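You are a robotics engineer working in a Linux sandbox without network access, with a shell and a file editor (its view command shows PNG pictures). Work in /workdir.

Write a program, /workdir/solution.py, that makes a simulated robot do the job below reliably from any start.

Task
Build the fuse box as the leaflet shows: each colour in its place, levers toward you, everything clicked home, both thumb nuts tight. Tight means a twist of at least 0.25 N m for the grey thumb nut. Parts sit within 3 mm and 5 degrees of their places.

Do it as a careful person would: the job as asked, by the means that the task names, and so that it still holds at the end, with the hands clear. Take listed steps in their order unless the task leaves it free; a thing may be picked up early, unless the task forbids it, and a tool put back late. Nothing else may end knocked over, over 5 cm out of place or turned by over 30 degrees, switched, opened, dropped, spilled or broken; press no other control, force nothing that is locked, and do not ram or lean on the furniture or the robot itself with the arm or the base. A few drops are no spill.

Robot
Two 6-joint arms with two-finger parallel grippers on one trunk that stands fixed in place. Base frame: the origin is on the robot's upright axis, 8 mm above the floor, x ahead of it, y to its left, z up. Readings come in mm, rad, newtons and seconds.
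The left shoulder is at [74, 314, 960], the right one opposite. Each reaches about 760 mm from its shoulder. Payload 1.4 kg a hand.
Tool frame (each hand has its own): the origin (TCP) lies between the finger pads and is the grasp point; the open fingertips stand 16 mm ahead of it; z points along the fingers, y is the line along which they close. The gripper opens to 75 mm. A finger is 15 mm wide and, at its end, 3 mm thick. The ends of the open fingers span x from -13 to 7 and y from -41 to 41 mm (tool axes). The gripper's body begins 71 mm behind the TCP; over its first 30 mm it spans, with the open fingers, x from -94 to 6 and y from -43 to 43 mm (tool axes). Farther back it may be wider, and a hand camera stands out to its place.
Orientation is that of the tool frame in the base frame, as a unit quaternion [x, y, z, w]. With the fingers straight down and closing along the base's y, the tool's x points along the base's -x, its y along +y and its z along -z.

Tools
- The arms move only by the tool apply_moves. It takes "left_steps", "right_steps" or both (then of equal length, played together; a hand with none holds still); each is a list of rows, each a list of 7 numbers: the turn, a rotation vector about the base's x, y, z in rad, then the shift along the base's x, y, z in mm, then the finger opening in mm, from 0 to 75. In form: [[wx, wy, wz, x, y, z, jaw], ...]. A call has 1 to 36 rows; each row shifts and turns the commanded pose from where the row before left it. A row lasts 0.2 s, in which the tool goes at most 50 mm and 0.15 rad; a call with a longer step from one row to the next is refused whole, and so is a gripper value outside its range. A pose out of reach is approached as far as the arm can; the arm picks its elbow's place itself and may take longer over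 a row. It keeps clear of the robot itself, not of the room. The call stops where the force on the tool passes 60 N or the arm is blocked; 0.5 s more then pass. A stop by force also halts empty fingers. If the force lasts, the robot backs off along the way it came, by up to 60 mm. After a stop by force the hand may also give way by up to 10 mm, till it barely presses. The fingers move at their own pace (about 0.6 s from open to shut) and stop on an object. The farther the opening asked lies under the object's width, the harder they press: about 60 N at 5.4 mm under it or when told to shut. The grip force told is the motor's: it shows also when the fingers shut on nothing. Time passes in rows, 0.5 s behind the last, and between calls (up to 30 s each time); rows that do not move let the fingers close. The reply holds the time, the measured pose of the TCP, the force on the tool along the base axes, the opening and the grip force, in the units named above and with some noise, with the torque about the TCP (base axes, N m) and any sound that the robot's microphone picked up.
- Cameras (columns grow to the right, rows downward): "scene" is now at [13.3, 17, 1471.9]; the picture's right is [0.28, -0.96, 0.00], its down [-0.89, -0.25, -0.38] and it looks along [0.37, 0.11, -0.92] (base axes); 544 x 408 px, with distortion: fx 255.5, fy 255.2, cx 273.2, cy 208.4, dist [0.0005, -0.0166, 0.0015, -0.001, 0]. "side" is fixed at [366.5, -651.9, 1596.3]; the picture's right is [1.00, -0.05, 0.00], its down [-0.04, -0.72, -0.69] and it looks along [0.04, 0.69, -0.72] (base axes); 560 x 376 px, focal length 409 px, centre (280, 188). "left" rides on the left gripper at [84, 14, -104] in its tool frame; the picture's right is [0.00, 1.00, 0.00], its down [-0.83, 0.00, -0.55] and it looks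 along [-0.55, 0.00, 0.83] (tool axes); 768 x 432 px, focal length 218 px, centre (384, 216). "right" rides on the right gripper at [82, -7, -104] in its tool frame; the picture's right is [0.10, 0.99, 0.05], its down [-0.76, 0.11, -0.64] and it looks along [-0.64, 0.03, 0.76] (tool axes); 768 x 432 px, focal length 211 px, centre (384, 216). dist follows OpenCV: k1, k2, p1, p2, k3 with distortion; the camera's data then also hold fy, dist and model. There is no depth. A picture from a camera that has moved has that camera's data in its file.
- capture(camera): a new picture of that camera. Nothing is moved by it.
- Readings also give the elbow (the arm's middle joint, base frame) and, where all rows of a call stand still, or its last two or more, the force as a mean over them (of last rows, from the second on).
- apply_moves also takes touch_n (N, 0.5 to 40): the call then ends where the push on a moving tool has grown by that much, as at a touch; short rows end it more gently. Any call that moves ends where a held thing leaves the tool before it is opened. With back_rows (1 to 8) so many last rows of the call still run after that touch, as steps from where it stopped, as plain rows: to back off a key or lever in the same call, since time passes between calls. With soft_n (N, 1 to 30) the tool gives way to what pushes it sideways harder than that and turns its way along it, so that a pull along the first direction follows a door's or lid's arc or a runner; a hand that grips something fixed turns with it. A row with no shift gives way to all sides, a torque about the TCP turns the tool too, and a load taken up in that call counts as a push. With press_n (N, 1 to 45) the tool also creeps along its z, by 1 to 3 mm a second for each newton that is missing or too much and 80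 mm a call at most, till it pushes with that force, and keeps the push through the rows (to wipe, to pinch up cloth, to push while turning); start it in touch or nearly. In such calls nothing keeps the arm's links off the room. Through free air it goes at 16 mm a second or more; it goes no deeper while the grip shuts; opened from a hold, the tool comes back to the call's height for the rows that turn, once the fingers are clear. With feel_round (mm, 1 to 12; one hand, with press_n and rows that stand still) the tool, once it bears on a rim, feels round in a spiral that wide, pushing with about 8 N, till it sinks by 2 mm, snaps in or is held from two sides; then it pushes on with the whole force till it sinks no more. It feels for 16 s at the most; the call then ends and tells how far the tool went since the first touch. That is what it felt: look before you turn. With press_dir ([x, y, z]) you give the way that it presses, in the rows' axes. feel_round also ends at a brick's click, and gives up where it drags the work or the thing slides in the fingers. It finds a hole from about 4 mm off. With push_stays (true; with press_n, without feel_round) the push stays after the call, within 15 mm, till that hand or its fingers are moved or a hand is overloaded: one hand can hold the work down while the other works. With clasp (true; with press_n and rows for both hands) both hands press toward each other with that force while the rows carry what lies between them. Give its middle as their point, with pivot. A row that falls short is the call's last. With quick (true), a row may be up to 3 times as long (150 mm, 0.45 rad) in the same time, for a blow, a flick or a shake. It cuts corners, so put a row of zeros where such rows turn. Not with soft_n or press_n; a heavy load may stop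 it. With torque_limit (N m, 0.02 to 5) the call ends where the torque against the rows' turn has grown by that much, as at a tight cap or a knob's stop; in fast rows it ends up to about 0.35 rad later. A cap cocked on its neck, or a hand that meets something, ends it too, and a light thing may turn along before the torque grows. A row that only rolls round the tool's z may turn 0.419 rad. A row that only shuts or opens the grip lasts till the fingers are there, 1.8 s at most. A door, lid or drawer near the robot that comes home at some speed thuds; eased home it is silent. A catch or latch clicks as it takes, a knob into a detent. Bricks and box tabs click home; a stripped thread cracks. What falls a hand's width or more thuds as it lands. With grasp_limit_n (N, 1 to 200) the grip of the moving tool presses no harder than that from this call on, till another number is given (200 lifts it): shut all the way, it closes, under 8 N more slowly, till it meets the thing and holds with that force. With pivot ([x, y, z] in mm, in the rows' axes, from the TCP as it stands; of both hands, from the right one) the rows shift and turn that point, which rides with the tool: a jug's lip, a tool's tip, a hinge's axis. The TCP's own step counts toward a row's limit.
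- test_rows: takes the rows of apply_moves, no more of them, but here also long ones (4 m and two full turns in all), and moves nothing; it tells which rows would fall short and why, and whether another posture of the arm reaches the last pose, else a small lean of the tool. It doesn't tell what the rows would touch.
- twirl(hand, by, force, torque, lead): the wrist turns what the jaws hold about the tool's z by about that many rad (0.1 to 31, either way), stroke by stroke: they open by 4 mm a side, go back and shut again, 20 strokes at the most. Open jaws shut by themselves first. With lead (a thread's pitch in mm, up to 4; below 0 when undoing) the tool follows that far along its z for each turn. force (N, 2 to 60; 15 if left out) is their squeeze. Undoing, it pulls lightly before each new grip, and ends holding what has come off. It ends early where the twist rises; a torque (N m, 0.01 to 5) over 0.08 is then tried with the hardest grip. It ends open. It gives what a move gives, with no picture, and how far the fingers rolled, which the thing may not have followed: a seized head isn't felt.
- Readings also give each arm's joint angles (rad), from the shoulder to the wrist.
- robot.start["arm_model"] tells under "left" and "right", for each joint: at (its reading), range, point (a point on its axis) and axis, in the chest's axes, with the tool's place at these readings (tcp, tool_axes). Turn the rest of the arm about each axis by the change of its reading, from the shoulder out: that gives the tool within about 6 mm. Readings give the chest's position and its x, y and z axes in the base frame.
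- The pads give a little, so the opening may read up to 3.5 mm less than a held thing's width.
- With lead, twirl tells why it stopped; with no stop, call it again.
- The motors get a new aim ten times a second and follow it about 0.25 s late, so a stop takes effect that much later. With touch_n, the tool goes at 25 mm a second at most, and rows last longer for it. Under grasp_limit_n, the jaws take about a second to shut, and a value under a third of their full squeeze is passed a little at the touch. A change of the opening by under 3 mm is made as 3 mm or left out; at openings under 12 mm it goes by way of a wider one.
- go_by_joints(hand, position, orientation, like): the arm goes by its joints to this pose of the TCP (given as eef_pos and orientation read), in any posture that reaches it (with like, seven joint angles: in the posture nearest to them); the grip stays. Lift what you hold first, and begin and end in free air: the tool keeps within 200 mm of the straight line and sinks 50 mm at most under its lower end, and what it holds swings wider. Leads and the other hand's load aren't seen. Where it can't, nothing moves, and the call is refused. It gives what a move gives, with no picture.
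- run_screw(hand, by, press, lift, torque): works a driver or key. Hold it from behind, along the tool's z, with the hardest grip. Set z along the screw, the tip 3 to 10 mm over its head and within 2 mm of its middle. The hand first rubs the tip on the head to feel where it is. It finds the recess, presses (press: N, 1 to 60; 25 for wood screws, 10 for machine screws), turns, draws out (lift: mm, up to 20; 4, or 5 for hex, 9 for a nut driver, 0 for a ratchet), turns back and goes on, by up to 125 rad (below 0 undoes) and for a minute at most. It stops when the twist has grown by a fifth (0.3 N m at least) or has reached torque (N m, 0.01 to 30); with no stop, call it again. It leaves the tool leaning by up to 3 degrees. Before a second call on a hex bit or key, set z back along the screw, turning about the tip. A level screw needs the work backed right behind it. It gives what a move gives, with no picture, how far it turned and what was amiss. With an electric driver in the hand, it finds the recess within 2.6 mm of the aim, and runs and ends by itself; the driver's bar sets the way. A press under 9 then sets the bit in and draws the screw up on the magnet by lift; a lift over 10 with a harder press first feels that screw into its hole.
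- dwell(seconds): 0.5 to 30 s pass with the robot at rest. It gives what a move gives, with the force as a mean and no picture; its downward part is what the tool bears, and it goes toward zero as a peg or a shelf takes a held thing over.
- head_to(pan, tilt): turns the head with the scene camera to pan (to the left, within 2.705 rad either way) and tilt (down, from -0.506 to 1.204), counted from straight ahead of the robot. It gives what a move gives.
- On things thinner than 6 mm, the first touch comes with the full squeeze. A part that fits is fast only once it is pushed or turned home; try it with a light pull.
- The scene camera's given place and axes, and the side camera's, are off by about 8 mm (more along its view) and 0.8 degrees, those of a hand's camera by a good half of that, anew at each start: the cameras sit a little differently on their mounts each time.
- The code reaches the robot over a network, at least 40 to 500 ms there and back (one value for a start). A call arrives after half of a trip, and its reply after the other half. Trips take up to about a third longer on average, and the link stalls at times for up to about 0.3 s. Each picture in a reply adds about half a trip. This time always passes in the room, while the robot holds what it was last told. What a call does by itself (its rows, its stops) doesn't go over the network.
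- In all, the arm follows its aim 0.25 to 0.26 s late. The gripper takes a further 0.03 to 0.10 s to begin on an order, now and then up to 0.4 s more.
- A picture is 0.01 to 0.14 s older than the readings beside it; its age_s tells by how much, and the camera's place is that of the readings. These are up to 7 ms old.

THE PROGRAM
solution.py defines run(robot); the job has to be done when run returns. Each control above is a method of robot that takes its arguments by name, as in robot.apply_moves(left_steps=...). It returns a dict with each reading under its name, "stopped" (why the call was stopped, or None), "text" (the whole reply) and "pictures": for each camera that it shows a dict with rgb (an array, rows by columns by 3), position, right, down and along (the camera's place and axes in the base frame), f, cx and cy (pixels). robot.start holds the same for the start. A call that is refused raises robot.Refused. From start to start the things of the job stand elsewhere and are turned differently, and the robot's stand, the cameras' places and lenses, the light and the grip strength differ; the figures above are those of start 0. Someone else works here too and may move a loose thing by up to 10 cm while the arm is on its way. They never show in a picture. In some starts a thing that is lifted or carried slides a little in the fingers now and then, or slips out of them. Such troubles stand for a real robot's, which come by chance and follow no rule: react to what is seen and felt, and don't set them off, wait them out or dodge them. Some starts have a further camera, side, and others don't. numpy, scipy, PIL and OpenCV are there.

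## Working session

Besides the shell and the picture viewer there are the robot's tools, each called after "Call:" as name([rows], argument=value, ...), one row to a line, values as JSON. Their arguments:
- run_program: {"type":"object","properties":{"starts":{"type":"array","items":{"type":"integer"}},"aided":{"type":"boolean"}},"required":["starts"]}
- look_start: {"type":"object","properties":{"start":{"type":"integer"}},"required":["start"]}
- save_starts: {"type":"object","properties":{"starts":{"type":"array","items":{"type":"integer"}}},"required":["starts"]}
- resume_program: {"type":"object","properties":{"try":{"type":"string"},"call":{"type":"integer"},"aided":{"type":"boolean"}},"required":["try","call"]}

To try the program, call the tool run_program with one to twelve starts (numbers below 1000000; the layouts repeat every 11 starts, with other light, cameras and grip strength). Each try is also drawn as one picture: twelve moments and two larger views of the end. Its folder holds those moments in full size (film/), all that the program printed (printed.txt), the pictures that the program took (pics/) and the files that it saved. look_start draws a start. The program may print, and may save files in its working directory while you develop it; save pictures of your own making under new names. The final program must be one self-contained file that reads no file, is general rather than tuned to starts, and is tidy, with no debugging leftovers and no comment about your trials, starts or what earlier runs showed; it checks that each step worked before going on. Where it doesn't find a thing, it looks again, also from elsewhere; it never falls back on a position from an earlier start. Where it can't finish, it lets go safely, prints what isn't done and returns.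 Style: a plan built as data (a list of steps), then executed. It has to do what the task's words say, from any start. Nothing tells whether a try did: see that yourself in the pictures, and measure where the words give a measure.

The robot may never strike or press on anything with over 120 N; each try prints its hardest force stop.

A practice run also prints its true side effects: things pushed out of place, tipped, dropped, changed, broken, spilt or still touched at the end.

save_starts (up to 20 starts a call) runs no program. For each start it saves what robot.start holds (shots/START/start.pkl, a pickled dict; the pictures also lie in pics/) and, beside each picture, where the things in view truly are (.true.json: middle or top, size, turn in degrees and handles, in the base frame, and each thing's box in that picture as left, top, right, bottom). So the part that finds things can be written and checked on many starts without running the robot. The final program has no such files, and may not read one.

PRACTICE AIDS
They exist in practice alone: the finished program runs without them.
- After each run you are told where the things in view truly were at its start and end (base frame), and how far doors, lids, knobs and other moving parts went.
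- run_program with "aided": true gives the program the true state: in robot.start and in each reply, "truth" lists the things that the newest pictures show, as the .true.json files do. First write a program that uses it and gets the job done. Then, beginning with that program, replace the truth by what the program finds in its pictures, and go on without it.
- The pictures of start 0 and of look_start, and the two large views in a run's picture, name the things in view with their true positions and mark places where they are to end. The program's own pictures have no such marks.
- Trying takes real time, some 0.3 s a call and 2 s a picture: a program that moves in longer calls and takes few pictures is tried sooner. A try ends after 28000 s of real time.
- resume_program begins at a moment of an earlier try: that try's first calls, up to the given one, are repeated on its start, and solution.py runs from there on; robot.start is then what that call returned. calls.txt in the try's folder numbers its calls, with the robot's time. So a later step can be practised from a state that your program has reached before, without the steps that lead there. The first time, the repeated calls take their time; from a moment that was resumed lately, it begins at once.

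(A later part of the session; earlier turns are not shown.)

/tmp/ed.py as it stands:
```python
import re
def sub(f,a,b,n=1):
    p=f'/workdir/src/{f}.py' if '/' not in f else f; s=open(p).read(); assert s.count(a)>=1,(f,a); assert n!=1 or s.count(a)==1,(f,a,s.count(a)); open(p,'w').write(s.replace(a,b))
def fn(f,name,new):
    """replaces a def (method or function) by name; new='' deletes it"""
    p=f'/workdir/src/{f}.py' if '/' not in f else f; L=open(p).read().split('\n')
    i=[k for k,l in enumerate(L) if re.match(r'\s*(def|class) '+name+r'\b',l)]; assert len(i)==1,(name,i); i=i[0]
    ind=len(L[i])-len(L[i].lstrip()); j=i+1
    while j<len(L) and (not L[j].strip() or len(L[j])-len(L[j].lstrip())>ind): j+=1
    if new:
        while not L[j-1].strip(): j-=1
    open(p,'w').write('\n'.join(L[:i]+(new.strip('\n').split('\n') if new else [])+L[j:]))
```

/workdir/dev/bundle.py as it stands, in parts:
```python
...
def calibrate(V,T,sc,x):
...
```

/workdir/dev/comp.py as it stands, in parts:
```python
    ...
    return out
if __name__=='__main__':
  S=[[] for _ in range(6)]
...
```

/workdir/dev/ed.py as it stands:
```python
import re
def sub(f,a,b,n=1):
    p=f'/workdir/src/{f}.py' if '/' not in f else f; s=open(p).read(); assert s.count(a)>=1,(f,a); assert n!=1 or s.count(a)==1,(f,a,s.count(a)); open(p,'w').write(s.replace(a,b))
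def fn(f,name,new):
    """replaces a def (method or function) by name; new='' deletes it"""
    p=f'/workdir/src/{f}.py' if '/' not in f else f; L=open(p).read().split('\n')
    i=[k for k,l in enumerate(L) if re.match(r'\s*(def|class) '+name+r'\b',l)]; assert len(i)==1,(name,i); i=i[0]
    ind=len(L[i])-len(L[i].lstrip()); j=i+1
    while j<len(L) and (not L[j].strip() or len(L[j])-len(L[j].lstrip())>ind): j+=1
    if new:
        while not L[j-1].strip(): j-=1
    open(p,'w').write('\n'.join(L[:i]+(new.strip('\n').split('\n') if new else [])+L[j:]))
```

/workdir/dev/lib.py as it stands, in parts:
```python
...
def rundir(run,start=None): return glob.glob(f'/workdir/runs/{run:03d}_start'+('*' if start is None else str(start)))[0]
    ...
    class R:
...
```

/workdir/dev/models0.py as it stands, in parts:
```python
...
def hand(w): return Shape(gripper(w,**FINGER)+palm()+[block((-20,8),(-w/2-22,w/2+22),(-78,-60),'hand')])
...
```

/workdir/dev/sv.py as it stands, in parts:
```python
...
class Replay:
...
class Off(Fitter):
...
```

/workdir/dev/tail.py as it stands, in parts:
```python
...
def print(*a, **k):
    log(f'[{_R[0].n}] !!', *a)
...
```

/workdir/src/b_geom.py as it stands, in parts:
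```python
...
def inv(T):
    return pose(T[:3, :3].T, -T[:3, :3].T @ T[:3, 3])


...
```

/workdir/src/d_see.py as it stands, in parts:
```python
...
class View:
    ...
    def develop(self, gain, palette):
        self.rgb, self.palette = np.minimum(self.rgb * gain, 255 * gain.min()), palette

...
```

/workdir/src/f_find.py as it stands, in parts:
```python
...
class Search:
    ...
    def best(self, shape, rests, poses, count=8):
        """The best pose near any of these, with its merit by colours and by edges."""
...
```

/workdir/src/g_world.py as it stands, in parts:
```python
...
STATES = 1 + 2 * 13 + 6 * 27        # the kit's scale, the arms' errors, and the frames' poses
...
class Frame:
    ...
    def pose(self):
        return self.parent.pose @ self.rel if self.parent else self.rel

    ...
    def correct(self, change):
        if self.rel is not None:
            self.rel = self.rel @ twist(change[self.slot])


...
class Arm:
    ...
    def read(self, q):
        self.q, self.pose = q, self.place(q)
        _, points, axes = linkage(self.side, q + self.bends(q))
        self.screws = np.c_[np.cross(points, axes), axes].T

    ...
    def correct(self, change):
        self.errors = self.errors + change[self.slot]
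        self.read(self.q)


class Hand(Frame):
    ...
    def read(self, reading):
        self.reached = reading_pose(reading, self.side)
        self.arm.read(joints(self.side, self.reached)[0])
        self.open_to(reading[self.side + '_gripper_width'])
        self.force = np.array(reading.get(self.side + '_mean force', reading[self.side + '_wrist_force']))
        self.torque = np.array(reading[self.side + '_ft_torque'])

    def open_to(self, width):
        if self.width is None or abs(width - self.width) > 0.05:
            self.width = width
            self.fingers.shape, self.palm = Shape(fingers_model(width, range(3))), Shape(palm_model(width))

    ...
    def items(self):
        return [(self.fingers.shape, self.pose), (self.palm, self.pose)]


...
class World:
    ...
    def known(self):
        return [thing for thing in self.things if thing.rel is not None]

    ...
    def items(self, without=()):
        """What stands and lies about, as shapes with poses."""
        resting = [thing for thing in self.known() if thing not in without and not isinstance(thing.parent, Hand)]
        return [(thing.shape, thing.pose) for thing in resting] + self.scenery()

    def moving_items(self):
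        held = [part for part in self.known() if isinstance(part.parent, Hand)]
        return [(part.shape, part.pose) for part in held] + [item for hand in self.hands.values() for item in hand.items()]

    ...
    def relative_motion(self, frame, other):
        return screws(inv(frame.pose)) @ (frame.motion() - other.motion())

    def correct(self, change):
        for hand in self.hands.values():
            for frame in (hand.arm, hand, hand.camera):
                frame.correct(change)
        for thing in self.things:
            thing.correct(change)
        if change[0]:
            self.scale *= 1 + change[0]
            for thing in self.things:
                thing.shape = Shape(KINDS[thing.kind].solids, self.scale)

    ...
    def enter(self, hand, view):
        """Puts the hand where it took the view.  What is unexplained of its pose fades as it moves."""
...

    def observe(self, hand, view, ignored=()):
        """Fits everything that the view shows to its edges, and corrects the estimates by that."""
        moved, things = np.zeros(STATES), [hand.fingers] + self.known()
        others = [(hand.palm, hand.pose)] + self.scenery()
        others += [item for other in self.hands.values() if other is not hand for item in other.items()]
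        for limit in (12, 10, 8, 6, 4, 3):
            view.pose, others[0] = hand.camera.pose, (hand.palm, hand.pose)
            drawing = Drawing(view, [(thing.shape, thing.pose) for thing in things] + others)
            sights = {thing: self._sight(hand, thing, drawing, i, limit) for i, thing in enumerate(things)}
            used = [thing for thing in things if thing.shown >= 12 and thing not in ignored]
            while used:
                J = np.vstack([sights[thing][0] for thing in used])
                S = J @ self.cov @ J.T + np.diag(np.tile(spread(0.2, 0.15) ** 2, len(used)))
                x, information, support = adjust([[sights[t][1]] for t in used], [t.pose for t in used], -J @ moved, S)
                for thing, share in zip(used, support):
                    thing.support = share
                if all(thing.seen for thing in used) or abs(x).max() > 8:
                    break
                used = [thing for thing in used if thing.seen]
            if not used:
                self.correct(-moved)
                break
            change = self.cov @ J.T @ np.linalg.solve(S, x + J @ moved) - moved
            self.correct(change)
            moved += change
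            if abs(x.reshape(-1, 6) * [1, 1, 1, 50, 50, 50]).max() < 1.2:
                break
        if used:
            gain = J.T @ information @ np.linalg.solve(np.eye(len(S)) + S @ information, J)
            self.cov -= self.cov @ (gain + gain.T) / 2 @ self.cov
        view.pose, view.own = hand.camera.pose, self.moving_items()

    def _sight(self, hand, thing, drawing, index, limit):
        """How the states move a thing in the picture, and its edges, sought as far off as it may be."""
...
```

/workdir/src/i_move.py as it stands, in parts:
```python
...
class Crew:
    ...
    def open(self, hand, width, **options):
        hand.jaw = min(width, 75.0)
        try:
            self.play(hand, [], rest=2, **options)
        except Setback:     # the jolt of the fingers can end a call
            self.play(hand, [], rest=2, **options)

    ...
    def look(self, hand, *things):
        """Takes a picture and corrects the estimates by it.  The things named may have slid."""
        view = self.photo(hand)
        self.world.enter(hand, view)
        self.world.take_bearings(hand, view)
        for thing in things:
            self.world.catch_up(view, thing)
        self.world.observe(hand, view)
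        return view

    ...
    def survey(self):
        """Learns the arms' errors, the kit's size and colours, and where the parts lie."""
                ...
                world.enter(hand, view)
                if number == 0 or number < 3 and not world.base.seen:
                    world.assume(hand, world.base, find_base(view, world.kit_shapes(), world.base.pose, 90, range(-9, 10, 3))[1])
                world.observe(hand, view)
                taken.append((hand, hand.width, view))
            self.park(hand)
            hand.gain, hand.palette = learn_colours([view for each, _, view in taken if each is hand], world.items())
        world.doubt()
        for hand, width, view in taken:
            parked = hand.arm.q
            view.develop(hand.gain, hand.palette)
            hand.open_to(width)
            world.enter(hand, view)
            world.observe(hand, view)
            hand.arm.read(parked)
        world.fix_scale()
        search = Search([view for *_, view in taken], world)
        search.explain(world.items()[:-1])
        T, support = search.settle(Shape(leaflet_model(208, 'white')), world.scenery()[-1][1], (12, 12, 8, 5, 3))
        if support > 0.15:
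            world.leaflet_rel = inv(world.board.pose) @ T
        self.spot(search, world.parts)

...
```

```bash
cd /workdir && cat dev/sv.py dev/mk.sh; cat dev/trace.py | head -70; nproc; free -g; cat src/d_see.py
```

```text
"""caches calibrated surveys: python3 dev/sv.py run start"""
exec(open('/workdir/dev/lib.py').read())
class Replay:
    def __init__(s,L):
        s.start=dict(L[0]['r'],pictures={c:decode(p) for c,p in L[0]['r']['pictures'].items()}); s.caps={}; last=None
        for e in L[1:60]:
            if 'left_eef_pos' in e['r']: last=e['r']
            if e['name']=='capture': s.caps.setdefault(e['kw']['camera'],[]).append((e,last))
    def capture(s,camera):
        e,last=s.caps[camera].pop(0)
        if last:
            for h in s.F.hands: h.read(last)
        return dict(pictures={camera:decode(e['r']['pictures'][camera])})
    def head_to(s,**k): pass
class Done(Exception): pass
class Off(Fitter):
    def play(s,*a,**k): pass
    def go_before(s,*a,**k): pass
    def park(s,*a,**k): pass
    def tour(s,hand): return super().tour(hand)[:len(s.robot.caps.get(hand.side,[]))]
    def spot(s,search,parts): s.views=search.views; raise Done
for a in sys.argv[1:]:
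    run,st=map(int,a.split('_')); L=loadlog(run,st); R=Replay(L); F=Off(R); R.F=F
    print(a,{k:len(v) for k,v in R.caps.items()},end=' ')
    try: F.survey()
    except Done: pass
    truth=[]
    for e in L[:42]:
        for t in e['r'].get('truth',[]):
            if not any(t['name']==u['name'] and np.linalg.norm(np.subtract(t['centre'],u['centre']))<10 for u in truth): truth.append(t)
    for v in F.views: v.rgb=v.rgb.astype(np.float16)
    open(f'/workdir/dev/sv/{a}.bin','wb').write(dump_state(dict(world=F.world,views=F.views,truth=truth))); print(len(truth),round(F.world.scale,3),flush=True)
#!/bin/bash
# mk.sh first last svs... : mock in two processes
export OMP_NUM_THREADS=1; a=$1; b=$2; shift; shift
printf '%s\n' "$@" | xargs -P2 -I{} sh -c "timeout 1500 python3 /workdir/dev/runmock.py $a $b {} > /tmp/m_{}.txt 2>&1"
for s in "$@"; do grep -hv -e "^   off" -e "^nut \[" -e "^final" /tmp/m_$s.txt | sed 's/^\[0\] //' | cut -c1-150 | uniq | tail -${N:-20}; done

import time as _time
_TR = [None]
def log(*a):
    if _TR[0] is None: print(*a, flush=True)
    else: _TR[0].write(' '.join(map(str, a)) + '\n'); _TR[0].flush()
def _kit(W,T): return inv(W.base.pose)@T
def _fmt(T): return f"{T[:3,3].round(1).tolist()} {np.degrees(rotvec(T)).round(1).tolist()}".replace(', ',',')
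def _trace():
    def wrap(name):
        f=getattr(Fitter,name)
        def g(self,part,leg,*a):
            W=self.world; s=f"[{getattr(self.robot,'n',0)}] {part.kind} {name} c{leg.cost:.1f}"
            if leg.hand and leg.grasp is not None:
                G=grasps_of(part.kind,W.scale).poses[leg.grasp]; s+=f" {leg.hand.side[0]} at{(G@[*PAD_MIDDLE,1])[:3].round().astype(int).tolist()} y{'xyz'[abs(G[:3,1]).argmax()]} z{G[:3,2].round(1).tolist()} sk{leg.skew} lean{np.degrees(np.arccos(-.99999*(leg.pose@G)[2,2])):.0f}"
            if name=='lay': s+=f" {leg.pose[:2,3].round().tolist()}"
            if name=='drag': s+=f" {leg.hand.side[0]} from{apply(inv(W.board.pose),part.centre).round().tolist()} by{(leg.way@W.board.pose[:3,:3]).round().tolist()} at{apply(inv(leg.pose)@leg.tool,[0,0,TIP]).round().tolist()} lean{np.degrees(np.arccos(-leg.tool[2,2])):.0f}"
            log(s.replace(', ',',')); r=f(self,part,leg,*a)
            if name=='fit' and part.rel is not None:
                D=min((inv(self.seat(a[0]))@part.pose@t for t in KINDS[part.kind].twins),key=lambda D:apart(D,np.eye(4))[1]); log('   off',_fmt(D),f'sup {part.support:.2f} base',_fmt(W.base.rel))
            return r
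        setattr(Fitter,name,g)
    for n in ('pick','lay','hand_over','fit','drag'):
        if hasattr(Fitter,n): wrap(n)
_trace()
2
               total        used        free      shared  buff/cache   available
Mem:               3           0           2           0           1           3
Swap:              0           0           0

# --------------------------------------------------------------------------------------------
# Drawing models and fitting them to pictures
# --------------------------------------------------------------------------------------------

class View:
    """A picture without distortion and the pose of its camera (x right, y down, z ahead)."""

    def __init__(self, picture):
        rgb = np.asarray(picture['rgb'])
        self.f, self.centre = picture['f'], np.array([picture['cx'], picture['cy']])
        if picture.get('dist') is not None:
            cx, cy = self.centre - 0.5
            given = np.array([[self.f, 0, cx], [0, picture.get('fy', self.f), cy], [0, 0, 1]])
            plain = np.array([[self.f, 0, cx], [0, self.f, cy], [0, 0, 1]])
            rgb = cv2.undistort(rgb, given, np.asarray(picture['dist'], float), None, plain)
        self.rgb = rgb.astype(np.float32)
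        self.palette = np.array(list(PAINTS.values()), np.float32)
        self.size = np.array(rgb.shape[1::-1])
        axes = np.c_[picture['right'], picture['down'], picture['along']]
        self.told = pose(Rotation.from_matrix(axes).as_matrix(), picture['position'])
        self.pose = self.told

    def develop(self, gain, palette):
        self.rgb, self.palette = np.minimum(self.rgb * gain, 255 * gain.min()), palette

    def pixels(self, local):
        return local[..., :2] / np.maximum(local[..., 2:], 1e-3) * self.f + self.centre

    def project(self, points):
        return self.pixels(apply(inv(self.pose), points))

    def shows(self, point):
        local = apply(inv(self.pose), point)
        return local[2] > 30 and (abs(self.pixels(local) - self.centre) < self.size * 0.55).all()

    def on_level(self, pixels, z):
        """Where the rays through these pixels meet the level z."""
        flat = (np.asarray(pixels, float) - self.centre) / self.f
        ray = np.concatenate([flat, np.ones_like(flat[..., :1])], -1) @ self.pose[:3, :3].T
        return self.pose[:3, 3] + ray * (z - self.pose[2, 3]) / np.minimum(ray[..., 2:], -1e-3)

    def window(self, items, margin):
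        """The part of the picture that holds the items, as two corners."""
        local = np.vstack([apply(inv(self.pose) @ T, shape.corners) for shape, T in items])
        pixels = self.pixels(local)
        low = np.clip(np.floor(pixels.min(0) - margin), 0, self.size - 2)
        high = np.clip(np.ceil(pixels.max(0) + margin), low + 2, self.size)
        return low.astype(int), high.astype(int)


class Drawing:
    """Items (shape, pose) as a view would show them: the face seen in each pixel, and colours."""

    def __init__(self, view, items, window=None, fine=2):
        self.view, self.items, self.fine = view, items, fine
        self.low, high = window or (np.zeros(2, int), view.size)
        size = (high - self.low) * fine
        rays = [((self.low[k] + (np.arange(size[k]) + 0.5) / fine - view.centre[k]) / view.f)
                .astype(np.float32) for k in (0, 1)]
        nearness = np.zeros(size[::-1], np.int32)
        base = np.zeros(size[::-1], np.int32)
        self.first = [1]
        for shape, T in items:
            self._draw(shape, inv(view.pose) @ T, rays, nearness, base)
            self.first.append(self.first[-1] + len(shape.planes))
        self.face, self.nearness = base + (nearness & 31), nearness.view(np.float32)
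        self.paint = np.concatenate([[0]] + [shape.paints for shape, _ in items])
        self.rise = np.concatenate([[1]] + [shape.planes[:, :3] @ T[2, :3] for shape, T in items])
        self.rise[self.paint == PAINT['hand']] = 0
        colours = view.palette[self.paint] * (0.58 + np.where(self.rise > 0, 0.42, 0.15) * self.rise)[:, None]
        image = np.take(np.minimum(colours, 255).astype(np.uint8), self.face, axis=0)
        image = cv2.resize(image, tuple(high - self.low), interpolation=cv2.INTER_AREA)
        self.rgb = cv2.GaussianBlur(image.astype(np.float32), (0, 0), 0.6)

    def _draw(self, shape, M, rays, nearness, base):
        """Casts rays at each solid.  The low bits of an inverse depth hold the face's number."""
        local = apply(M, shape.corners)
        pixels = (self.view.pixels(local) - self.low) * self.fine
        starts, size = shape.first_corner[:-1], nearness.shape[::-1]
        lows = np.clip(np.minimum.reduceat(pixels, starts) - 1, 0, size).astype(int)
        highs = np.clip(np.maximum.reduceat(pixels, starts) + 1, 0, size).astype(int)
        normal = shape.planes[:, :3] @ M[:3, :3].T
        offset = shape.planes[:, 3] - normal @ M[:3, 3]
        slope = (-normal / np.where(abs(offset) < 1e-3, 1e-3, offset)[:, None]).astype(np.float32)
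        shown = (highs > lows).all(1) & (np.maximum.reduceat(local[:, 2], starts) > 5)
        for s in np.flatnonzero(shown):
            (u0, v0), (u1, v1), f0 = lows[s], highs[s], shape.first_face[s]
            across, down = rays[0][u0:u1], rays[1][v0:v1, None]
            enter, leave = None, np.float32(0)
            for f in range(f0, shape.first_face[s + 1]):
                level = slope[f, 0] * across + (slope[f, 1] * down + slope[f, 2])
                if offset[f] > 0:
                    level = level.view(np.int32) & ~31 | (f - f0)
                    enter = level if enter is None else np.minimum(enter, level, out=enter)
                else:
                    leave = np.maximum(level, leave, out=level)
            if enter is not None:
                hit = (enter.view(np.float32) > leave) & (enter > nearness[v0:v1, u0:u1])
                np.copyto(nearness[v0:v1, u0:u1], enter, where=hit)
                np.copyto(base[v0:v1, u0:u1], self.first[-1] + f0, where=hit)

    def face_at(self, pixels):
        at = np.clip((pixels - self.low) * self.fine, 0, np.array(self.face.shape[::-1]) - 1).astype(int)
        return self.face[at[..., 1], at[..., 0]]

    def mask(self, index):
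        face = self.face[::self.fine, ::self.fine]
        return (face >= self.first[index]) & (face < self.first[index + 1])


def sample(image, pixels):
    pixels = (pixels - 0.5).astype(np.float32)
    return cv2.remap(image, pixels[..., 0], pixels[..., 1], cv2.INTER_LINEAR, borderMode=cv2.BORDER_REPLICATE)


def slopes(image, pixels, normal, reach):
    """The change of brightness and hue along short lines that cross edges."""
    line = pixels[:, None] + np.arange(-reach - 0.5, reach + 1)[:, None] * normal[:, None]
    along = normal[:, None, ::-1] * [1, -1]
    profile = sum(sample(image, line + k * along) for k in (-1, 0, 1)) / 3
    return np.diff(np.log(profile + 25), axis=1) @ HUE_AXES


HUE_AXES = np.array([[0.58, 0.58, 0.58], [0.9, -0.9, 0], [0.5, 0.5, -1.0]], np.float32).T
TAPER = np.array([0.15, 0.55, 0.9, 1, 0.9, 0.55, 0.15], np.float32)


class Edges:
    """Points on an item's drawn edges, each with the few likeliest places of it in the picture."""

    def __init__(self, drawing, index, reach, spacing=3.0):
        self.view, self.reach = drawing.view, reach
        view = drawing.view
        shape, T = drawing.items[index]
        M = inv(view.pose) @ T
        local = apply(M, shape.corners)
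        facing = shape.planes @ inv(M)[:, 3] > 0
        edges = shape.edges[facing[shape.edges[:, 2:]].any(1)]
        a, b = local[edges[:, 0]], local[edges[:, 1]]
        length = np.linalg.norm(np.cross(b - a, unit(a + b)), axis=1) * view.f / np.maximum((a + b)[:, 2] / 2, 60)
        count = np.maximum(np.round(length / spacing), length > 1.2).astype(int)
        edges = np.repeat(edges, count, axis=0)
        share = (np.arange(len(edges)) - np.repeat(np.cumsum(count) - count, count) + 0.5) / np.repeat(count, count)
        a, b = local[edges[:, 0]], local[edges[:, 1]]
        at = a + share[:, None] * (b - a)
        pixels = view.pixels(at)
        normal = unit(view.pixels(at + 0.01 * unit(b - a)) - pixels)[:, ::-1] * [1, -1]
        sides = [drawing.face_at(pixels + k * 0.6 * normal) - drawing.first[index] for k in (-1, 1)]
        keep = (at[:, 2] > 15) & (pixels > 4).all(1) & (pixels < view.size - 4).all(1) & (sides[0] != sides[1])
        keep &= np.any([side == edges[:, k] for side in sides for k in (2, 3)], axis=0)
        keep = np.flatnonzero(keep)
        if len(keep):
            drawn = slopes(drawing.rgb, pixels[keep] - drawing.low, normal[keep], 4)
            strength = np.linalg.norm(drawn, axis=2)
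            clear = strength[:, 3:6].max(1) > np.maximum(0.05, 0.45 * strength[:, 2:7].max(1))
            keep, drawn = keep[clear], drawn[clear]
        self.ends, self.share = edges[keep, :2], share[keep, None]
        self.points = shape.corners[self.ends[:, 0]] * (1 - self.share) + shape.corners[self.ends[:, 1]] * self.share
        self.normal, self.pixels = normal[keep], pixels[keep]
        self.places = self.trust = np.zeros((0, 3))
        if len(keep):
            self._match(drawn, slopes(view.rgb, self.pixels, self.normal, reach + 4))

    def _match(self, drawn, seen):
        model = drawn[:, 1:-1]
        power = np.einsum('ntc,ntc,t->n', model, model, TAPER)[:, None]

        def likeness(profile):
            parts = np.lib.stride_tricks.sliding_window_view(profile, 7, axis=1)
            energy = np.einsum('ndct,ndct,t->nd', parts, parts, TAPER)
            return np.einsum('ndct,ntc->nd', parts, model * TAPER[:, None]), energy

        def summit(c):
            bend = np.minimum(c[:, :-2] - 2 * c[:, 1:-1] + c[:, 2:], -1e-6)
            return np.clip((c[:, :-2] - c[:, 2:]) / (2 * bend), -0.8, 0.8)

        c, energy = likeness(seen)
        inner = c[:, 1:-1]
        agree = np.clip(inner / np.sqrt(power * (energy[:, 1:-1] + 0.002)), 0, 1)
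        trust = agree ** 3 * np.clip(inner / power / 0.5, 0, 1) * np.clip(inner / np.sqrt(power) / 0.15, 0, 1)
        trust *= (inner >= c[:, :-2]) & (inner > c[:, 2:])
        places = np.arange(inner.shape[1]) - inner.shape[1] // 2 + summit(c) - summit(likeness(drawn)[0])
        best = np.argsort(-trust, axis=1)[:, :max(3, self.reach // 4)]
        self.trust = np.take_along_axis(trust, best, 1)
        self.places = np.take_along_axis(places, best, 1) + (self.pixels * self.normal).sum(1)[:, None]

    def misses(self, T, slack):
        """For a pose of the item: each point's miss, its weight, and its gradient by a twist of the item."""
        M = inv(self.view.pose) @ T
        local = apply(M, self.points)
        depth = np.maximum(local[:, 2:], 5)
        off = self.places - (self.view.pixels(local) * self.normal).sum(1)[:, None]
        odds = self.trust * np.exp(-0.5 * (off / slack) ** 2)
        total = odds.sum(1)
        miss = (odds * off).sum(1) / (total + 1e-9)
        weight = (odds * self.trust).sum(1) / (total + 0.1)
        slope = np.c_[self.normal, -(self.normal * local[:, :2] / depth).sum(1)] * self.view.f / depth @ M[:3, :3]
        return miss, weight, np.c_[slope, np.cross(self.points, slope)]

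    def likeliest(self, T, ways):
        """The twist that fits best, out of those made of up to one step along each of the ways (columns)."""
        rates = (self.misses(T, 1)[2] @ ways).astype(np.float32)
        off = (self.places - (self.pixels * self.normal).sum(1)[:, None]).astype(np.float32)
        some = slice(None, None, len(off) // 250 + 1)
        grid = np.arange(-self.reach - 4, self.reach + 4, 0.5)[:, None, None]
        chance = np.random.default_rng(0)
        steps = chance.uniform(-1, 1, (6000, ways.shape[1])) * chance.uniform(0.3, 1, (6000, 1))
        for slack, size in ((2, 0.08), (1.4, 0.04), (1, 0.02), (0.8, 0)):
            table = (self.trust[some] * np.exp(-0.5 * ((off[some] - grid) / slack) ** 2)).max(2)
            at = np.clip(2 * (steps @ rates[some].T - grid.min()) + 0.5, 0, len(grid) - 1).astype(int)
            best = steps[np.argsort(-np.take_along_axis(table, at, 0).sum(1))[:20]]
            steps = np.vstack([best, np.repeat(best, 40, 0) + chance.normal(size=(800, ways.shape[1])) * size])
        return ways @ best[0]


EDGE_NOISE = 1.2    # px; wide, because neighbouring points of an edge err together


def adjust(edge_sets, poses, expected, covariance):
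    """Twists the poses so that the edges (a list for each pose) fall on their places.

    The twists are a priori as expected, within the covariance.  Returns them, the information
    that the pictures hold on them, and for each pose the share of its edges that were found.
    """
    x, prior = np.zeros(6 * len(poses)), np.linalg.inv(covariance)
    for stage in (1, 0.85, 0.7, 0.55, 0.4, 0.2, 0, 0):
        information, pull, support = np.zeros_like(prior), np.zeros_like(x), np.zeros(len(poses))
        for i, (sets, T) in enumerate(zip(edge_sets, poses)):
            own = slice(6 * i, 6 * i + 6)
            for edges in sets:
                miss, weight, slope = edges.misses(T @ twist(x[own]), 0.7 * (0.85 * edges.reach) ** stage)
                information[own, own] += slope.T @ (slope * weight[:, None]) / EDGE_NOISE ** 2
                pull[own] += slope.T @ (weight * miss) / EDGE_NOISE ** 2
                support[i] += weight.sum() / (sum(len(e.points) for e in sets) + 5)
        x = x + np.linalg.solve(information + prior, pull - prior @ (x - expected))
    return x, information, support
```

```bash
cd /workdir && cat > dev/svr.py <<'E'
"""replays surveys, printing supports: python3 dev/svr.py run_start ..."""
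src=open('/workdir/dev/sv.py').read(); exec(src[:src.index('for a in sys.argv')])
def replay(run,st,verbose=True,keep=None):
    L=[e for e in pickle.load(open(rundir(run,st)+'/log00.pkl','rb'))[:42]]; R=Replay(L); F=Off(R); R.F=F; W=F.world; out=[]
    ob=W.observe
    def observe(hand,view,*a,**k):
        ob(hand,view,*a,**k); out.append((hand.side[0],W.board.support,W.base.support,hand.fingers.support,np.degrees(hand.arm.errors[:6]),hand.arm.errors[12],W.scale,W.board.pose[:3,3].copy()))
        if keep is not None: keep.append((view,view.pose.copy(),W.items()+W.moving_items()))
    W.observe=observe
    try: F.survey()
    except Done: pass
    if verbose:
        for o in out: print(o[0],'%.2f %.2f %.2f'%o[1:4],o[4].round(1),'%.1f %.3f'%o[5:7],o[7].round())
    return F,out
if __name__=='__main__' and sys.argv[0].endswith('svr.py'):
  for a in sys.argv[1:]:
    t=time.time(); F,out=replay(*map(int,a.split('_')),False)
    print(a,' '.join('%d/%d'%(100*o[1],100*o[2]) for o in out[-18:]),'%.3f'%F.world.scale,'%.0fs'%(time.time()-t),flush=True)
E
export OMP_NUM_THREADS=1; (python3 dev/svr.py 29_69 29_73 29_74 29_75 & python3 dev/svr.py 29_71 29_68 29_72 28_58; wait)
```

```text
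29_71 45/58 38/53 38/53 46/51 31/0 5/7 36/25 32/40 35/51 52/48 41/49 42/50 37/36 13/0 45/38 39/38 43/50 42/55 0.956 7s
29_69 41/48 22/24 28/44 4/0 8/0 3/8 17/10 2/9 7/13 33/44 26/38 28/45 13/18 38/0 47/0 56/0 4/0 34/39 0.983 7s
29_68 53/55 54/52 47/58 52/49 55/58 33/33 41/44 44/47 51/57 52/51 40/52 44/56 46/40 31/55 50/40 55/34 45/50 38/59 1.022 8s
29_73 26/39 11/13 12/48 14/44 17/31 29/32 40/1 28/38 26/42 53/58 44/54 41/54 49/55 39/65 51/53 53/42 47/52 44/61 0.963 8s
29_74 60/56 0/16 0/0 4/1 29/26 9/12 14/8 5/15 5/6 55/56 57/53 47/53 56/57 51/63 18/46 34/43 34/46 51/55 1.013 7s
29_72 53/46 35/46 53/51 40/36 26/46 34/0 42/0 41/45 34/52 64/55 46/54 53/50 47/60 37/59 40/23 59/39 58/56 39/58 1.031 8s
29_75 50/53 54/56 49/56 51/44 40/63 44/32 39/44 45/52 41/62 57/54 58/52 52/52 56/56 33/53 58/0 53/0 45/50 46/56 0.970 7s
28_58 45/41 46/42 31/51 45/31 37/49 26/5 34/16 29/14 37/48 63/59 53/52 44/52 51/44 52/0 61/0 66/0 41/52 54/64 0.971 8s
```

```bash
cd /workdir && ./q "
exec(open('dev/svr.py').read())
ims=[]
for st in (74,69,73):
  K=[]; F,out=replay(29,st,False,K)
  for o in out[:9]+out[18:27]: print(o[0],'%.2f %.2f %.2f'%o[1:4],o[4].round(1),'%.1f %.3f'%o[5:7],o[7].round())
  print([np.degrees(joints('left',v.told@inv(F.hands[0].mount))[0]).round().astype(int).tolist() for v,_,_ in K[:9]])
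  for v,P,it in (K[:2] if st!=69 else K[2:4]):
    v.pose=P; d=Drawing(v,it,fine=1); f=d.face; im=np.clip(v.rgb,0,255).astype(np.uint8).copy(); m=(f!=np.roll(f,1,0))|(f!=np.roll(f,1,1)); m&=(np.add.outer(np.arange(len(m)),np.arange(m.shape[1]))%2==0); im[m]=(255,0,255); ims.append(np.ascontiguousarray(im[::-1,::-1]))
sheet(ims,2,'a')
"
```

```text
l 0.62 0.55 0.63 [-1.1  0.   0.1 -1.3  0.2  1.3] -0.0 1.015 [464. 227. 757.]
l 0.01 0.22 0.57 [-2.2  2.3 -1.1 -2.2 -0.5  2.3] -0.0 1.036 [473. 223. 744.]
l 0.08 0.20 0.61 [-3.1  0.9 -0.7 -2.5 -2.3 -0.3] 0.3 1.021 [474. 223. 752.]
l 0.33 0.25 0.66 [-3.2  0.8 -0.7 -2.1 -2.2 -0.1] 0.1 1.016 [472. 222. 755.]
l 0.04 0.01 0.68 [-3.1  0.8 -0.7 -2.1 -2.2 -0.1] 0.1 1.016 [472. 223. 755.]
l 0.04 0.08 0.54 [-3.1  0.7 -0.7 -2.1 -2.1 -0.1] 0.1 1.016 [472. 223. 755.]
l 0.08 0.12 0.66 [-3.1  0.7 -0.7 -2.1 -2.1 -0. ] 0.0 1.016 [472. 223. 755.]
l 0.03 0.09 0.64 [-3.1  0.7 -0.7 -2.1 -2.1 -0. ] 0.0 1.016 [472. 223. 755.]
l 0.06 0.05 0.49 [-3.1  0.7 -0.7 -2.1 -2.1  0. ] 0.0 1.016 [472. 223. 755.]
l 0.60 0.56 0.63 [-4.6  0.5 -0.9 -1.9 -0.2 -0.2] 0.3 1.012 [466. 206. 760.]
l 0.01 0.17 0.56 [-4.9  2.7 -1.9 -2.8 -0.7  1.6] 0.3 1.045 [477. 205. 744.]
l 0.00 0.00 0.00 [-4.9  2.7 -1.9 -2.8 -0.7  1.6] 0.3 1.045 [477. 205. 744.]
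l 0.05 0.02 0.69 [-4.9  2.7 -1.9 -2.8 -0.7  1.6] 0.3 1.045 [477. 205. 744.]
l 0.30 0.27 0.69 [-4.8  2.6 -2.2 -2.3 -0.9  1.3] 0.3 1.034 [476. 207. 749.]
l 0.10 0.13 0.54 [-4.8  2.6 -2.2 -2.3 -0.9  1.4] 0.3 1.034 [476. 207. 749.]
l 0.15 0.09 0.66 [-4.8  2.6 -2.2 -2.3 -0.9  1.4] 0.3 1.034 [476. 207. 749.]
l 0.06 0.15 0.64 [-4.8  2.6 -2.2 -2.3 -0.9  1.4] 0.3 1.035 [476. 207. 749.]
l 0.05 0.06 0.48 [-4.8  2.6 -2.2 -2.3 -0.9  1.4] 0.3 1.035 [476. 207. 749.]
[[21, 0, 130, 35, 125, -53], [-1, 16, 105, 30, 95, 53], [-26, 23, 93, 49, 87, -33], [18, 40, 85, 11, 120, -83], [37, 29, 103, 6, 121, -81], [35, 33, 89, 14, 92, 74], [45, 23, 97, 31, 91, 74], [31, 12, 113, 42, 91, 41], [-4, 12, 121, 27, 60, 63]]
l 0.40 0.48 0.45 [-0.1  0.1  0.2  2.7 -0.5 -0.1] -0.0 0.995 [ 498. -104.  740.]
l 0.20 0.18 0.36 [-3.1  1.8 -2.2  6.9  3.5  5.1] 0.0 1.005 [ 460. -130.  734.]
l 0.30 0.44 0.57 [-4.7  1.3 -3.   7.   2.   3.4] 0.2 1.002 [ 456. -142.  744.]
l 0.08 0.05 0.51 [-4.8  1.3 -3.   7.1  1.9  3.4] 0.2 1.003 [ 456. -143.  744.]
l 0.11 0.00 0.52 [-4.8  1.3 -3.   7.1  1.9  3.3] 0.2 1.004 [ 456. -143.  744.]
l 0.14 0.08 0.39 [-4.8  1.3 -3.   7.1  1.9  3.3] 0.2 1.005 [ 456. -143.  744.]
l 0.05 0.08 0.51 [-4.9  1.3 -3.   7.1  1.9  3.3] 0.2 1.005 [ 456. -143.  743.]
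l 0.38 0.36 0.49 [-5.1  1.7 -2.1  5.2  1.   2.7] 0.1 0.989 [ 454. -143.  739.]
l 0.09 0.08 0.34 [-5.1  1.7 -2.1  5.2  1.   2.7] 0.1 0.989 [ 454. -143.  739.]
l 0.41 0.48 0.45 [ 2.5  2.5 -3.2  6.2  1.2  3.2] 0.1 0.980 [512. -88. 736.]
l 0.22 0.24 0.38 [ 2.6  3.  -4.   6.9  2.   4.2] 0.1 0.965 [508. -86. 740.]
l 0.28 0.44 0.58 [ 2.2  1.7 -4.   7.8  1.6  3.4] 0.2 0.981 [507. -92. 749.]
l 0.05 0.01 0.52 [ 2.2  1.7 -4.   7.8  1.6  3.4] 0.2 0.982 [507. -92. 749.]
l 0.08 0.00 0.53 [ 2.2  1.7 -4.   7.8  1.6  3.4] 0.2 0.982 [507. -92. 749.]
l 0.04 0.08 0.41 [ 2.2  1.7 -4.   7.8  1.6  3.4] 0.2 0.983 [507. -92. 749.]
l 0.17 0.10 0.51 [ 2.4  1.7 -4.1  8.1  2.2  3.7] 0.2 0.986 [507. -92. 748.]
l 0.03 0.09 0.50 [ 2.4  1.7 -4.1  8.1  2.2  3.7] 0.2 0.986 [507. -92. 748.]
l 0.08 0.14 0.34 [ 2.4  1.7 -4.1  8.1  2.2  3.7] 0.2 0.986 [507. -92. 748.]
[[-22, 31, 100, 2, 138, -69], [-40, 28, 107, -19, 91, 75], [-42, 33, 92, 2, 84, -83], [-21, 61, 62, -9, 91, -107], [-10, 50, 69, 10, 90, -106], [5, 41, 93, -22, 104, 82], [5, 23, 109, -2, 88, 73], [-30, 24, 137, -51, 44, 77], [-42, 41, 85, 26, 57, 92]]
l 0.55 0.55 0.64 [ 0.  -0.5 -0.3 -0.5  0.7 -0.1] 0.0 0.982 [484.   9. 739.]
l 0.25 0.20 0.63 [-2.4  0.3 -3.3  5.3  2.5  4.5] 0.0 0.964 [455.  -6. 751.]
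l 0.43 0.57 0.69 [-3.4 -0.2 -4.3  5.7  2.   3.6] 0.0 0.982 [458. -18. 756.]
l 0.06 0.28 0.61 [-4.4  0.5 -4.6  5.   1.7  3.2] 0.8 0.991 [457. -26. 752.]
l 0.15 0.15 0.67 [-4.4  0.5 -4.6  5.   1.8  3.2] 0.8 0.991 [457. -26. 752.]
l 0.07 0.16 0.67 [-4.4  0.5 -4.6  5.1  1.8  3.3] 0.8 0.992 [457. -26. 752.]
l 0.48 0.10 0.65 [-4.1  0.7 -4.8  5.2  1.9  3.6] 1.0 0.988 [459. -25. 754.]
l 0.38 0.48 0.60 [-3.5  1.  -5.4  5.6  2.2  3.7] 1.0 0.987 [464. -22. 755.]
l 0.52 0.62 0.67 [-2.5  0.8 -6.4  6.7  2.3  3.8] 1.0 0.988 [469. -16. 759.]
l 0.26 0.39 0.61 [ 1.5  0.8 -4.   4.4  2.1  3.4] 3.8 0.968 [477.  16. 750.]
l 0.12 0.13 0.64 [ 1.5  0.8 -4.   4.3  2.   3.4] 3.8 0.969 [478.  16. 750.]
l 0.13 0.49 0.68 [ 0.6  1.9 -3.8  2.2  1.7  3.1] 3.7 0.980 [485.   7. 741.]
l 0.14 0.45 0.59 [ 0.4  1.  -2.7  2.7  1.9  3.2] 3.7 0.964 [474.   8. 746.]
l 0.18 0.32 0.66 [ 0.6  1.2 -1.5  1.1  2.   3.4] 3.3 0.963 [473.  10. 740.]
l 0.30 0.32 0.68 [ 0.6  0.9 -1.1  1.   2.2  3.6] 3.1 0.966 [472.  11. 739.]
l 0.41 0.02 0.66 [ 0.6  0.8 -1.1  1.   2.3  3.6] 3.1 0.967 [471.  10. 739.]
l 0.29 0.39 0.65 [ 0.7  0.8 -1.1  1.1  2.3  3.7] 3.0 0.967 [471.  11. 739.]
l 0.26 0.43 0.66 [ 0.8  0.7 -1.2  1.1  2.3  3.8] 3.0 0.965 [471.  12. 740.]
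[[-13, 17, 105, 34, 122, -67], [-27, 17, 117, 2, 95, 50], [-35, 21, 107, 3, 84, -85], [-21, 46, 83, 5, 83, 96], [-17, 31, 109, -4, 59, 77], [14, 24, 113, -4, 87, 70], [19, 8, 126, 15, 87, 69], [4, 20, 109, 49, 113, 10], [-4, 25, 103, 38, 114, -47]]
```

View /workdir/v/a.png

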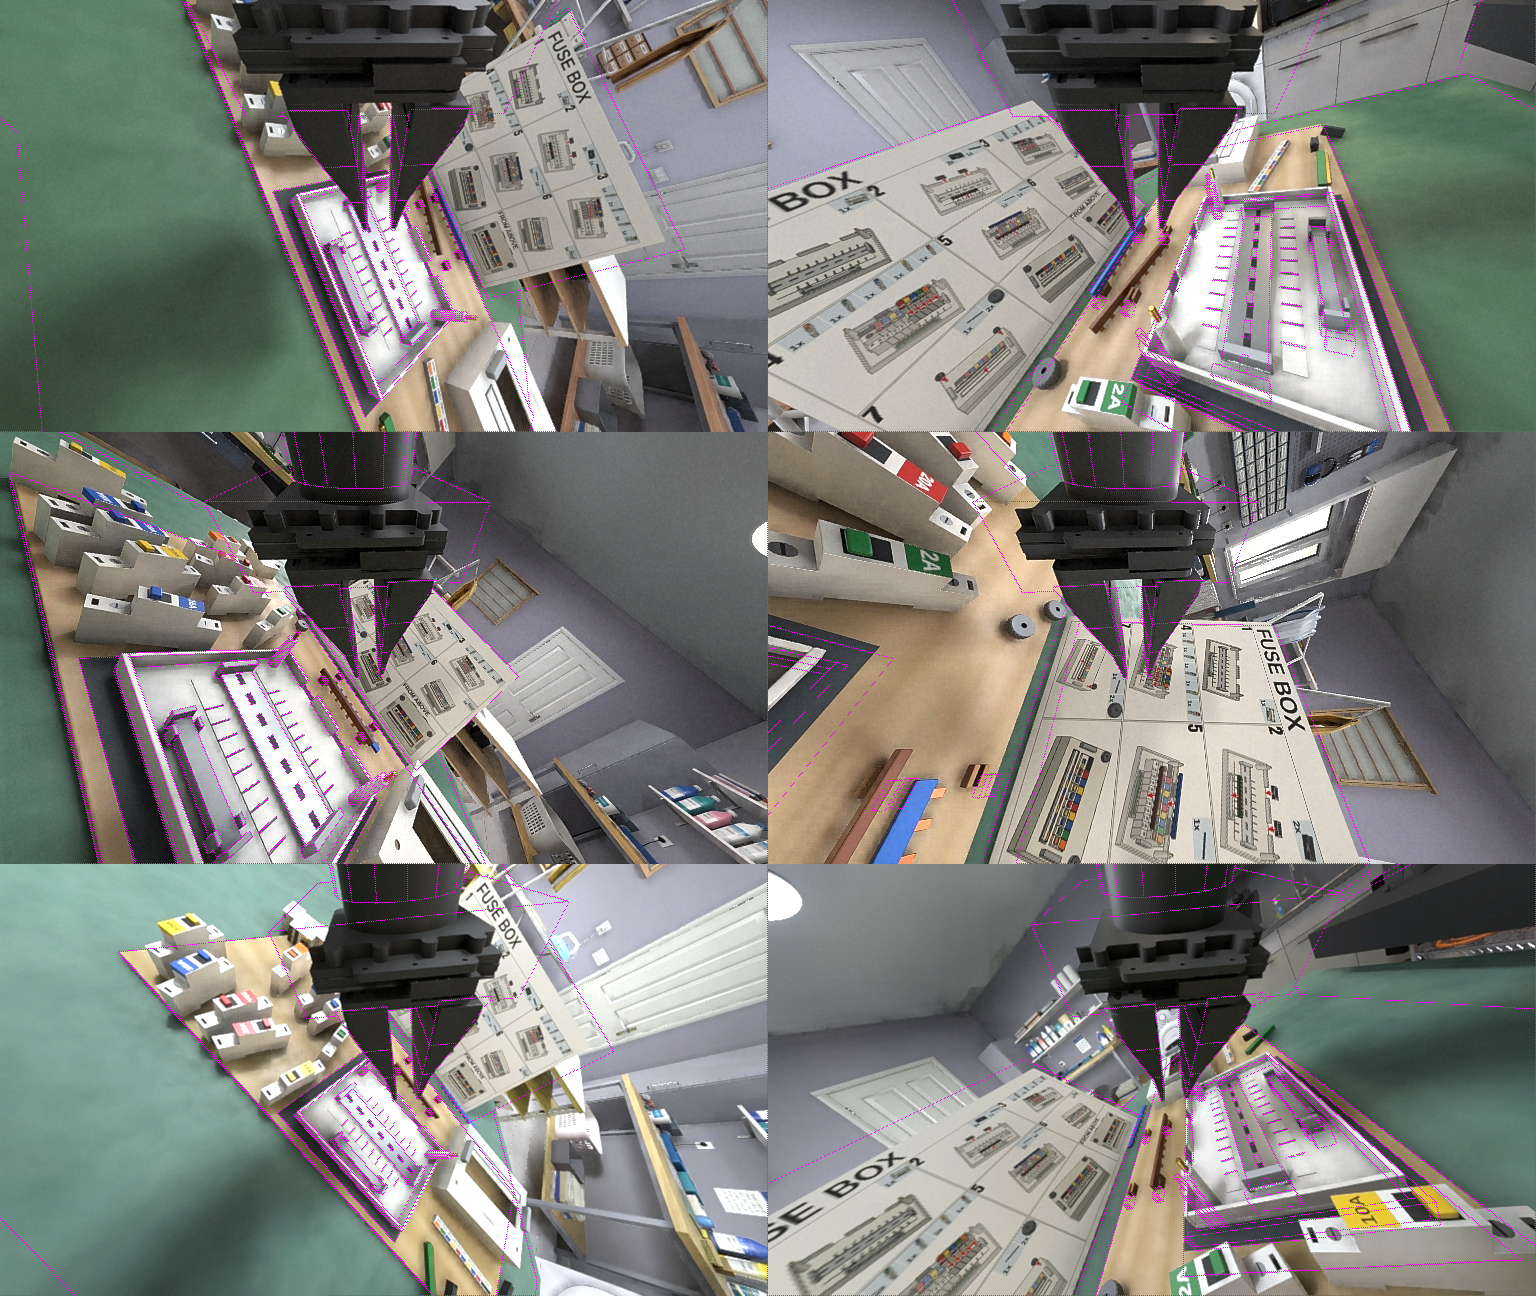

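```bash
cd /workdir && ./q "
for run,st in ((28,58),(29,69),(28,62),(29,73),(26,52),(29,74),(28,60),(29,71)):
  L=pickle.load(open(rundir(run,st)+'/log00.pkl','rb'))[:42]
  P=[p for e in L if e['name']=='capture' for c,p in e['r']['pictures'].items() if c!='scene']
  print(run,st,' '.join('%d/%d'%(p['position'][2]-748,np.degrees(np.arccos(-p['along'][2]))) for p in P))
"; diff bak/src_11/h_plan.py src/h_plan.py | head -20
```

```text
28 58 275/42 269/50 238/71 242/65 267/55 211/77 234/66 203/72 268/22 277/41 212/65 208/59 227/52 248/41 250/12 255/23 224/51 251/25
29 69 271/68 225/74 238/75 236/67 260/58 208/76 228/65 203/71 266/21 261/62 186/60 211/57 229/49 230/49 253/20 250/19 210/53 247/36
28 62 289/38 205/71 247/63 268/49 233/63 238/62 250/50 218/50 258/37 268/68 193/67 223/59 237/48 256/39 258/21 259/20 224/44 258/23
29 73 294/37 185/75 236/64 226/51 229/52 201/66 219/54 206/49 230/39 294/42 169/75 214/67 231/51 250/44 223/61 238/52 211/53 263/27
26 52 259/67 219/67 257/55 255/50 258/50 205/72 239/56 233/57 255/41 286/64 178/84 209/76 237/60 265/47 230/64 249/54 206/63 267/38
29 74 279/39 225/60 234/51 260/50 259/49 231/61 244/51 223/48 259/33 266/71 206/77 223/75 276/60 256/50 222/65 244/55 211/60 260/21
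28 60 287/38 213/71 245/64 232/61 259/50 234/65 256/49 227/63 261/36 286/38 222/57 214/58 245/45 236/48 234/49 240/40 218/44 254/21
29 71 295/36 201/73 256/62 243/58 264/47 219/68 249/51 217/66 262/38 279/43 212/62 249/54 239/50 263/38 215/61 233/52 233/50 259/27
27c27,28
<     body = [block((-94, 6), 43, (-101, -71), 'hand'), block((68, 97), 24, (-122, -88), 'hand'),
---
>     body = [block((-94, 6), 43, (-101, -71), 'hand'), block((0, 85), 15, (-121, -110), 'hand'),
>             *moved(shift(85, 0, -105) @ turn('y', -36), [block(11, 23, (-24, -2), 'hand')]),
193c194
<     return np.where((margin > 3) & (np.sin(q[..., 4]) > 0.3), 10 / np.maximum(margin, 3), np.inf)
---
>     return np.where((margin > 1) & (np.sin(q[..., 4]) > 0.3), 10 / np.maximum(margin, 1), np.inf)
242c243,244
<         self.held, self.flat = None, flat_pose(world, part)
---
>         flat = flat_pose(world, part)
>         self.held, self.flat, self.place = None, flat is not None, part.pose if flat is None else flat
275,278c277,280
<     def hindered_by(self, item):
<         """Whether the part could hardly be taken from where it lies if this item stood about, too."""
<         relief = self.world.relief([self.part], [item])
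<         return min((self.at(self.part.pose @ twin, relief, 0) + self.taking).min() for twin in self.kind.twins) > 6
---
```

```bash
cd /workdir && python3 - <<'E'
exec(open('dev/ed.py').read())
sub('g_world','''    def observe(self, hand, view, ignored=()):
        """Fits everything that the view shows to its edges, and corrects the estimates by that."""
        moved, things = np.zeros(STATES), [hand.fingers] + self.known()
''','''    def calibrate(self, hand, view):
        """Observes while the arm may be far off: tries the fit from several guesses, and keeps the best."""
        cov, J, fits = self.cov.copy(), self.relative_motion(self.board, hand.camera), []
        ways = cov @ J.T @ np.linalg.inv(np.linalg.cholesky(J @ cov @ J.T)).T
        count = int(np.clip(1.5 * np.linalg.norm(J[:3] @ ways), 1, 24))
        for guess in np.vstack([np.zeros(6), self.chance.normal(size=(count, 6)) * 1.3]):
            change = self.observe(hand, view, start=ways @ guess)
            found = np.array([(thing.support * thing.shown, thing.shown + 20) for thing in self.known()]).sum(0)
            fits.append((found[0] / found[1], change))
            self.correct(-change)
            self.cov = cov.copy()
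        share, change = max(fits, key=lambda fit: fit[0])
        self.observe(hand, view, self.things if share < 0.2 else (), change)

    def observe(self, hand, view, ignored=(), start=0.0):
        """Fits all that the view shows to its edges, beginning at a change of the estimates.  Gives the change made."""
        moved, things = np.zeros(STATES) + start, [hand.fingers] + self.known()
        self.correct(moved)
''')
sub('g_world','''                self.correct(-moved)
                break
''','''                self.correct(-moved)
                moved *= 0
                break
''')
sub('g_world','''        view.pose, view.own = hand.camera.pose, self.moving_items()
''','''        view.pose, view.own = hand.camera.pose, self.moving_items()
        return moved
''')
sub('g_world','''            self.scale *= 1 + change[0]
''','''            self.scale *= np.exp(change[0])
''')
sub('i_move','''                world.observe(hand, view)
                taken.append''','''                world.calibrate(hand, view)
                taken.append''')
sub('i_move','''        for hand, width, view in taken:
            parked = hand.arm.q
            view.develop(hand.gain, hand.palette)
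            hand.open_to(width)
            world.enter(hand, view)
            world.observe(hand, view)
''','''        for hand, _, view in taken:
            view.develop(hand.gain, hand.palette)
        for fit, (hand, width, view) in itertools.product((world.calibrate, world.observe), taken):
            parked = hand.arm.q
            hand.open_to(width)
            world.enter(hand, view)
            fit(hand, view)
''')
s=open('dev/svr.py').read()
s=s.replace('''    ob=W.observe
    def observe(hand,view,*a,**k):
        ob(hand,view,*a,**k); out''','''    ob=W.observe
    def observe(hand,view,*a,**k):
        r=ob(hand,view,*a,**k)
        if 'start' in k: return r
        out''').replace('''W.moving_items()))
''','''W.moving_items()))
        return r
''').replace('''for o in out[-18:]),''','''for o in out[-18:]),'|',' '.join('%d/%d'%(100*o[1],100*o[2]) for o in out[:4]+out[9:13]),''')
open('dev/svr.py','w').write(s)
E
export OMP_NUM_THREADS=1; (python3 dev/svr.py 29_69 29_73 29_74 29_75 & python3 dev/svr.py 29_71 29_68 29_72 28_58; wait)
```

```text
29_69 13/7 4/8 4/11 8/17 9/0 4/4 5/5 7/6 6/9 48/53 38/51 40/51 38/49 11/0 46/0 58/0 33/0 50/53 | 40/48 19/23 32/48 0/0 49/49 42/51 40/48 36/48 0.951 71s
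29_71 11/4 3/8 15/5 4/0 0/0 0/7 2/8 8/10 1/8 49/47 43/50 42/49 36/31 13/0 40/36 41/39 45/50 39/54 | 53/58 44/49 44/56 53/52 57/48 45/50 41/49 38/35 0.942 75s
29_73 8/3 4/14 3/8 2/11 4/5 1/6 2/1 7/8 7/5 44/52 40/53 37/26 6/1 13/64 46/50 46/41 44/50 43/63 | 55/58 43/56 40/52 25/29 57/50 45/53 46/53 54/49 0.975 90s
29_68 13/3 5/8 2/8 4/1 3/19 1/8 3/10 5/5 5/7 32/45 22/46 32/48 23/24 28/30 36/37 38/3 38/43 30/43 | 4/20 0/0 0/0 38/47 56/51 0/0 16/25 0/0 1.017 88s
29_72 5/10 10/10 3/11 7/2 2/8 0/0 0/0 3/8 6/7 56/50 45/55 42/49 46/61 39/60 40/22 55/43 45/56 40/59 | 12/11 37/49 45/48 42/37 68/55 47/56 43/50 34/32 1.025 74s
29_74 8/9 9/8 7/5 14/4 6/0 3/6 6/5 8/8 6/6 5/5 6/8 6/7 4/7 4/6 4/6 7/4 8/6 5/4 | 5/18 33/20 0/0 0/0 23/20 0/0 10/49 0/0 1.015 106s
28_58 12/4 13/5 11/3 3/0 2/3 1/0 2/0 4/1 8/8 58/56 51/51 42/51 52/45 53/0 50/0 47/0 39/50 50/63 | 42/21 50/45 0/0 0/0 58/56 54/52 37/30 0/0 0.964 80s
29_75 8/12 10/13 7/11 5/9 1/34 4/10 12/12 5/13 7/12 54/49 61/54 52/47 53/52 35/44 56/0 56/0 43/47 48/57 | 60/57 57/54 48/57 55/43 61/54 62/53 56/55 58/57 0.968 77s
```

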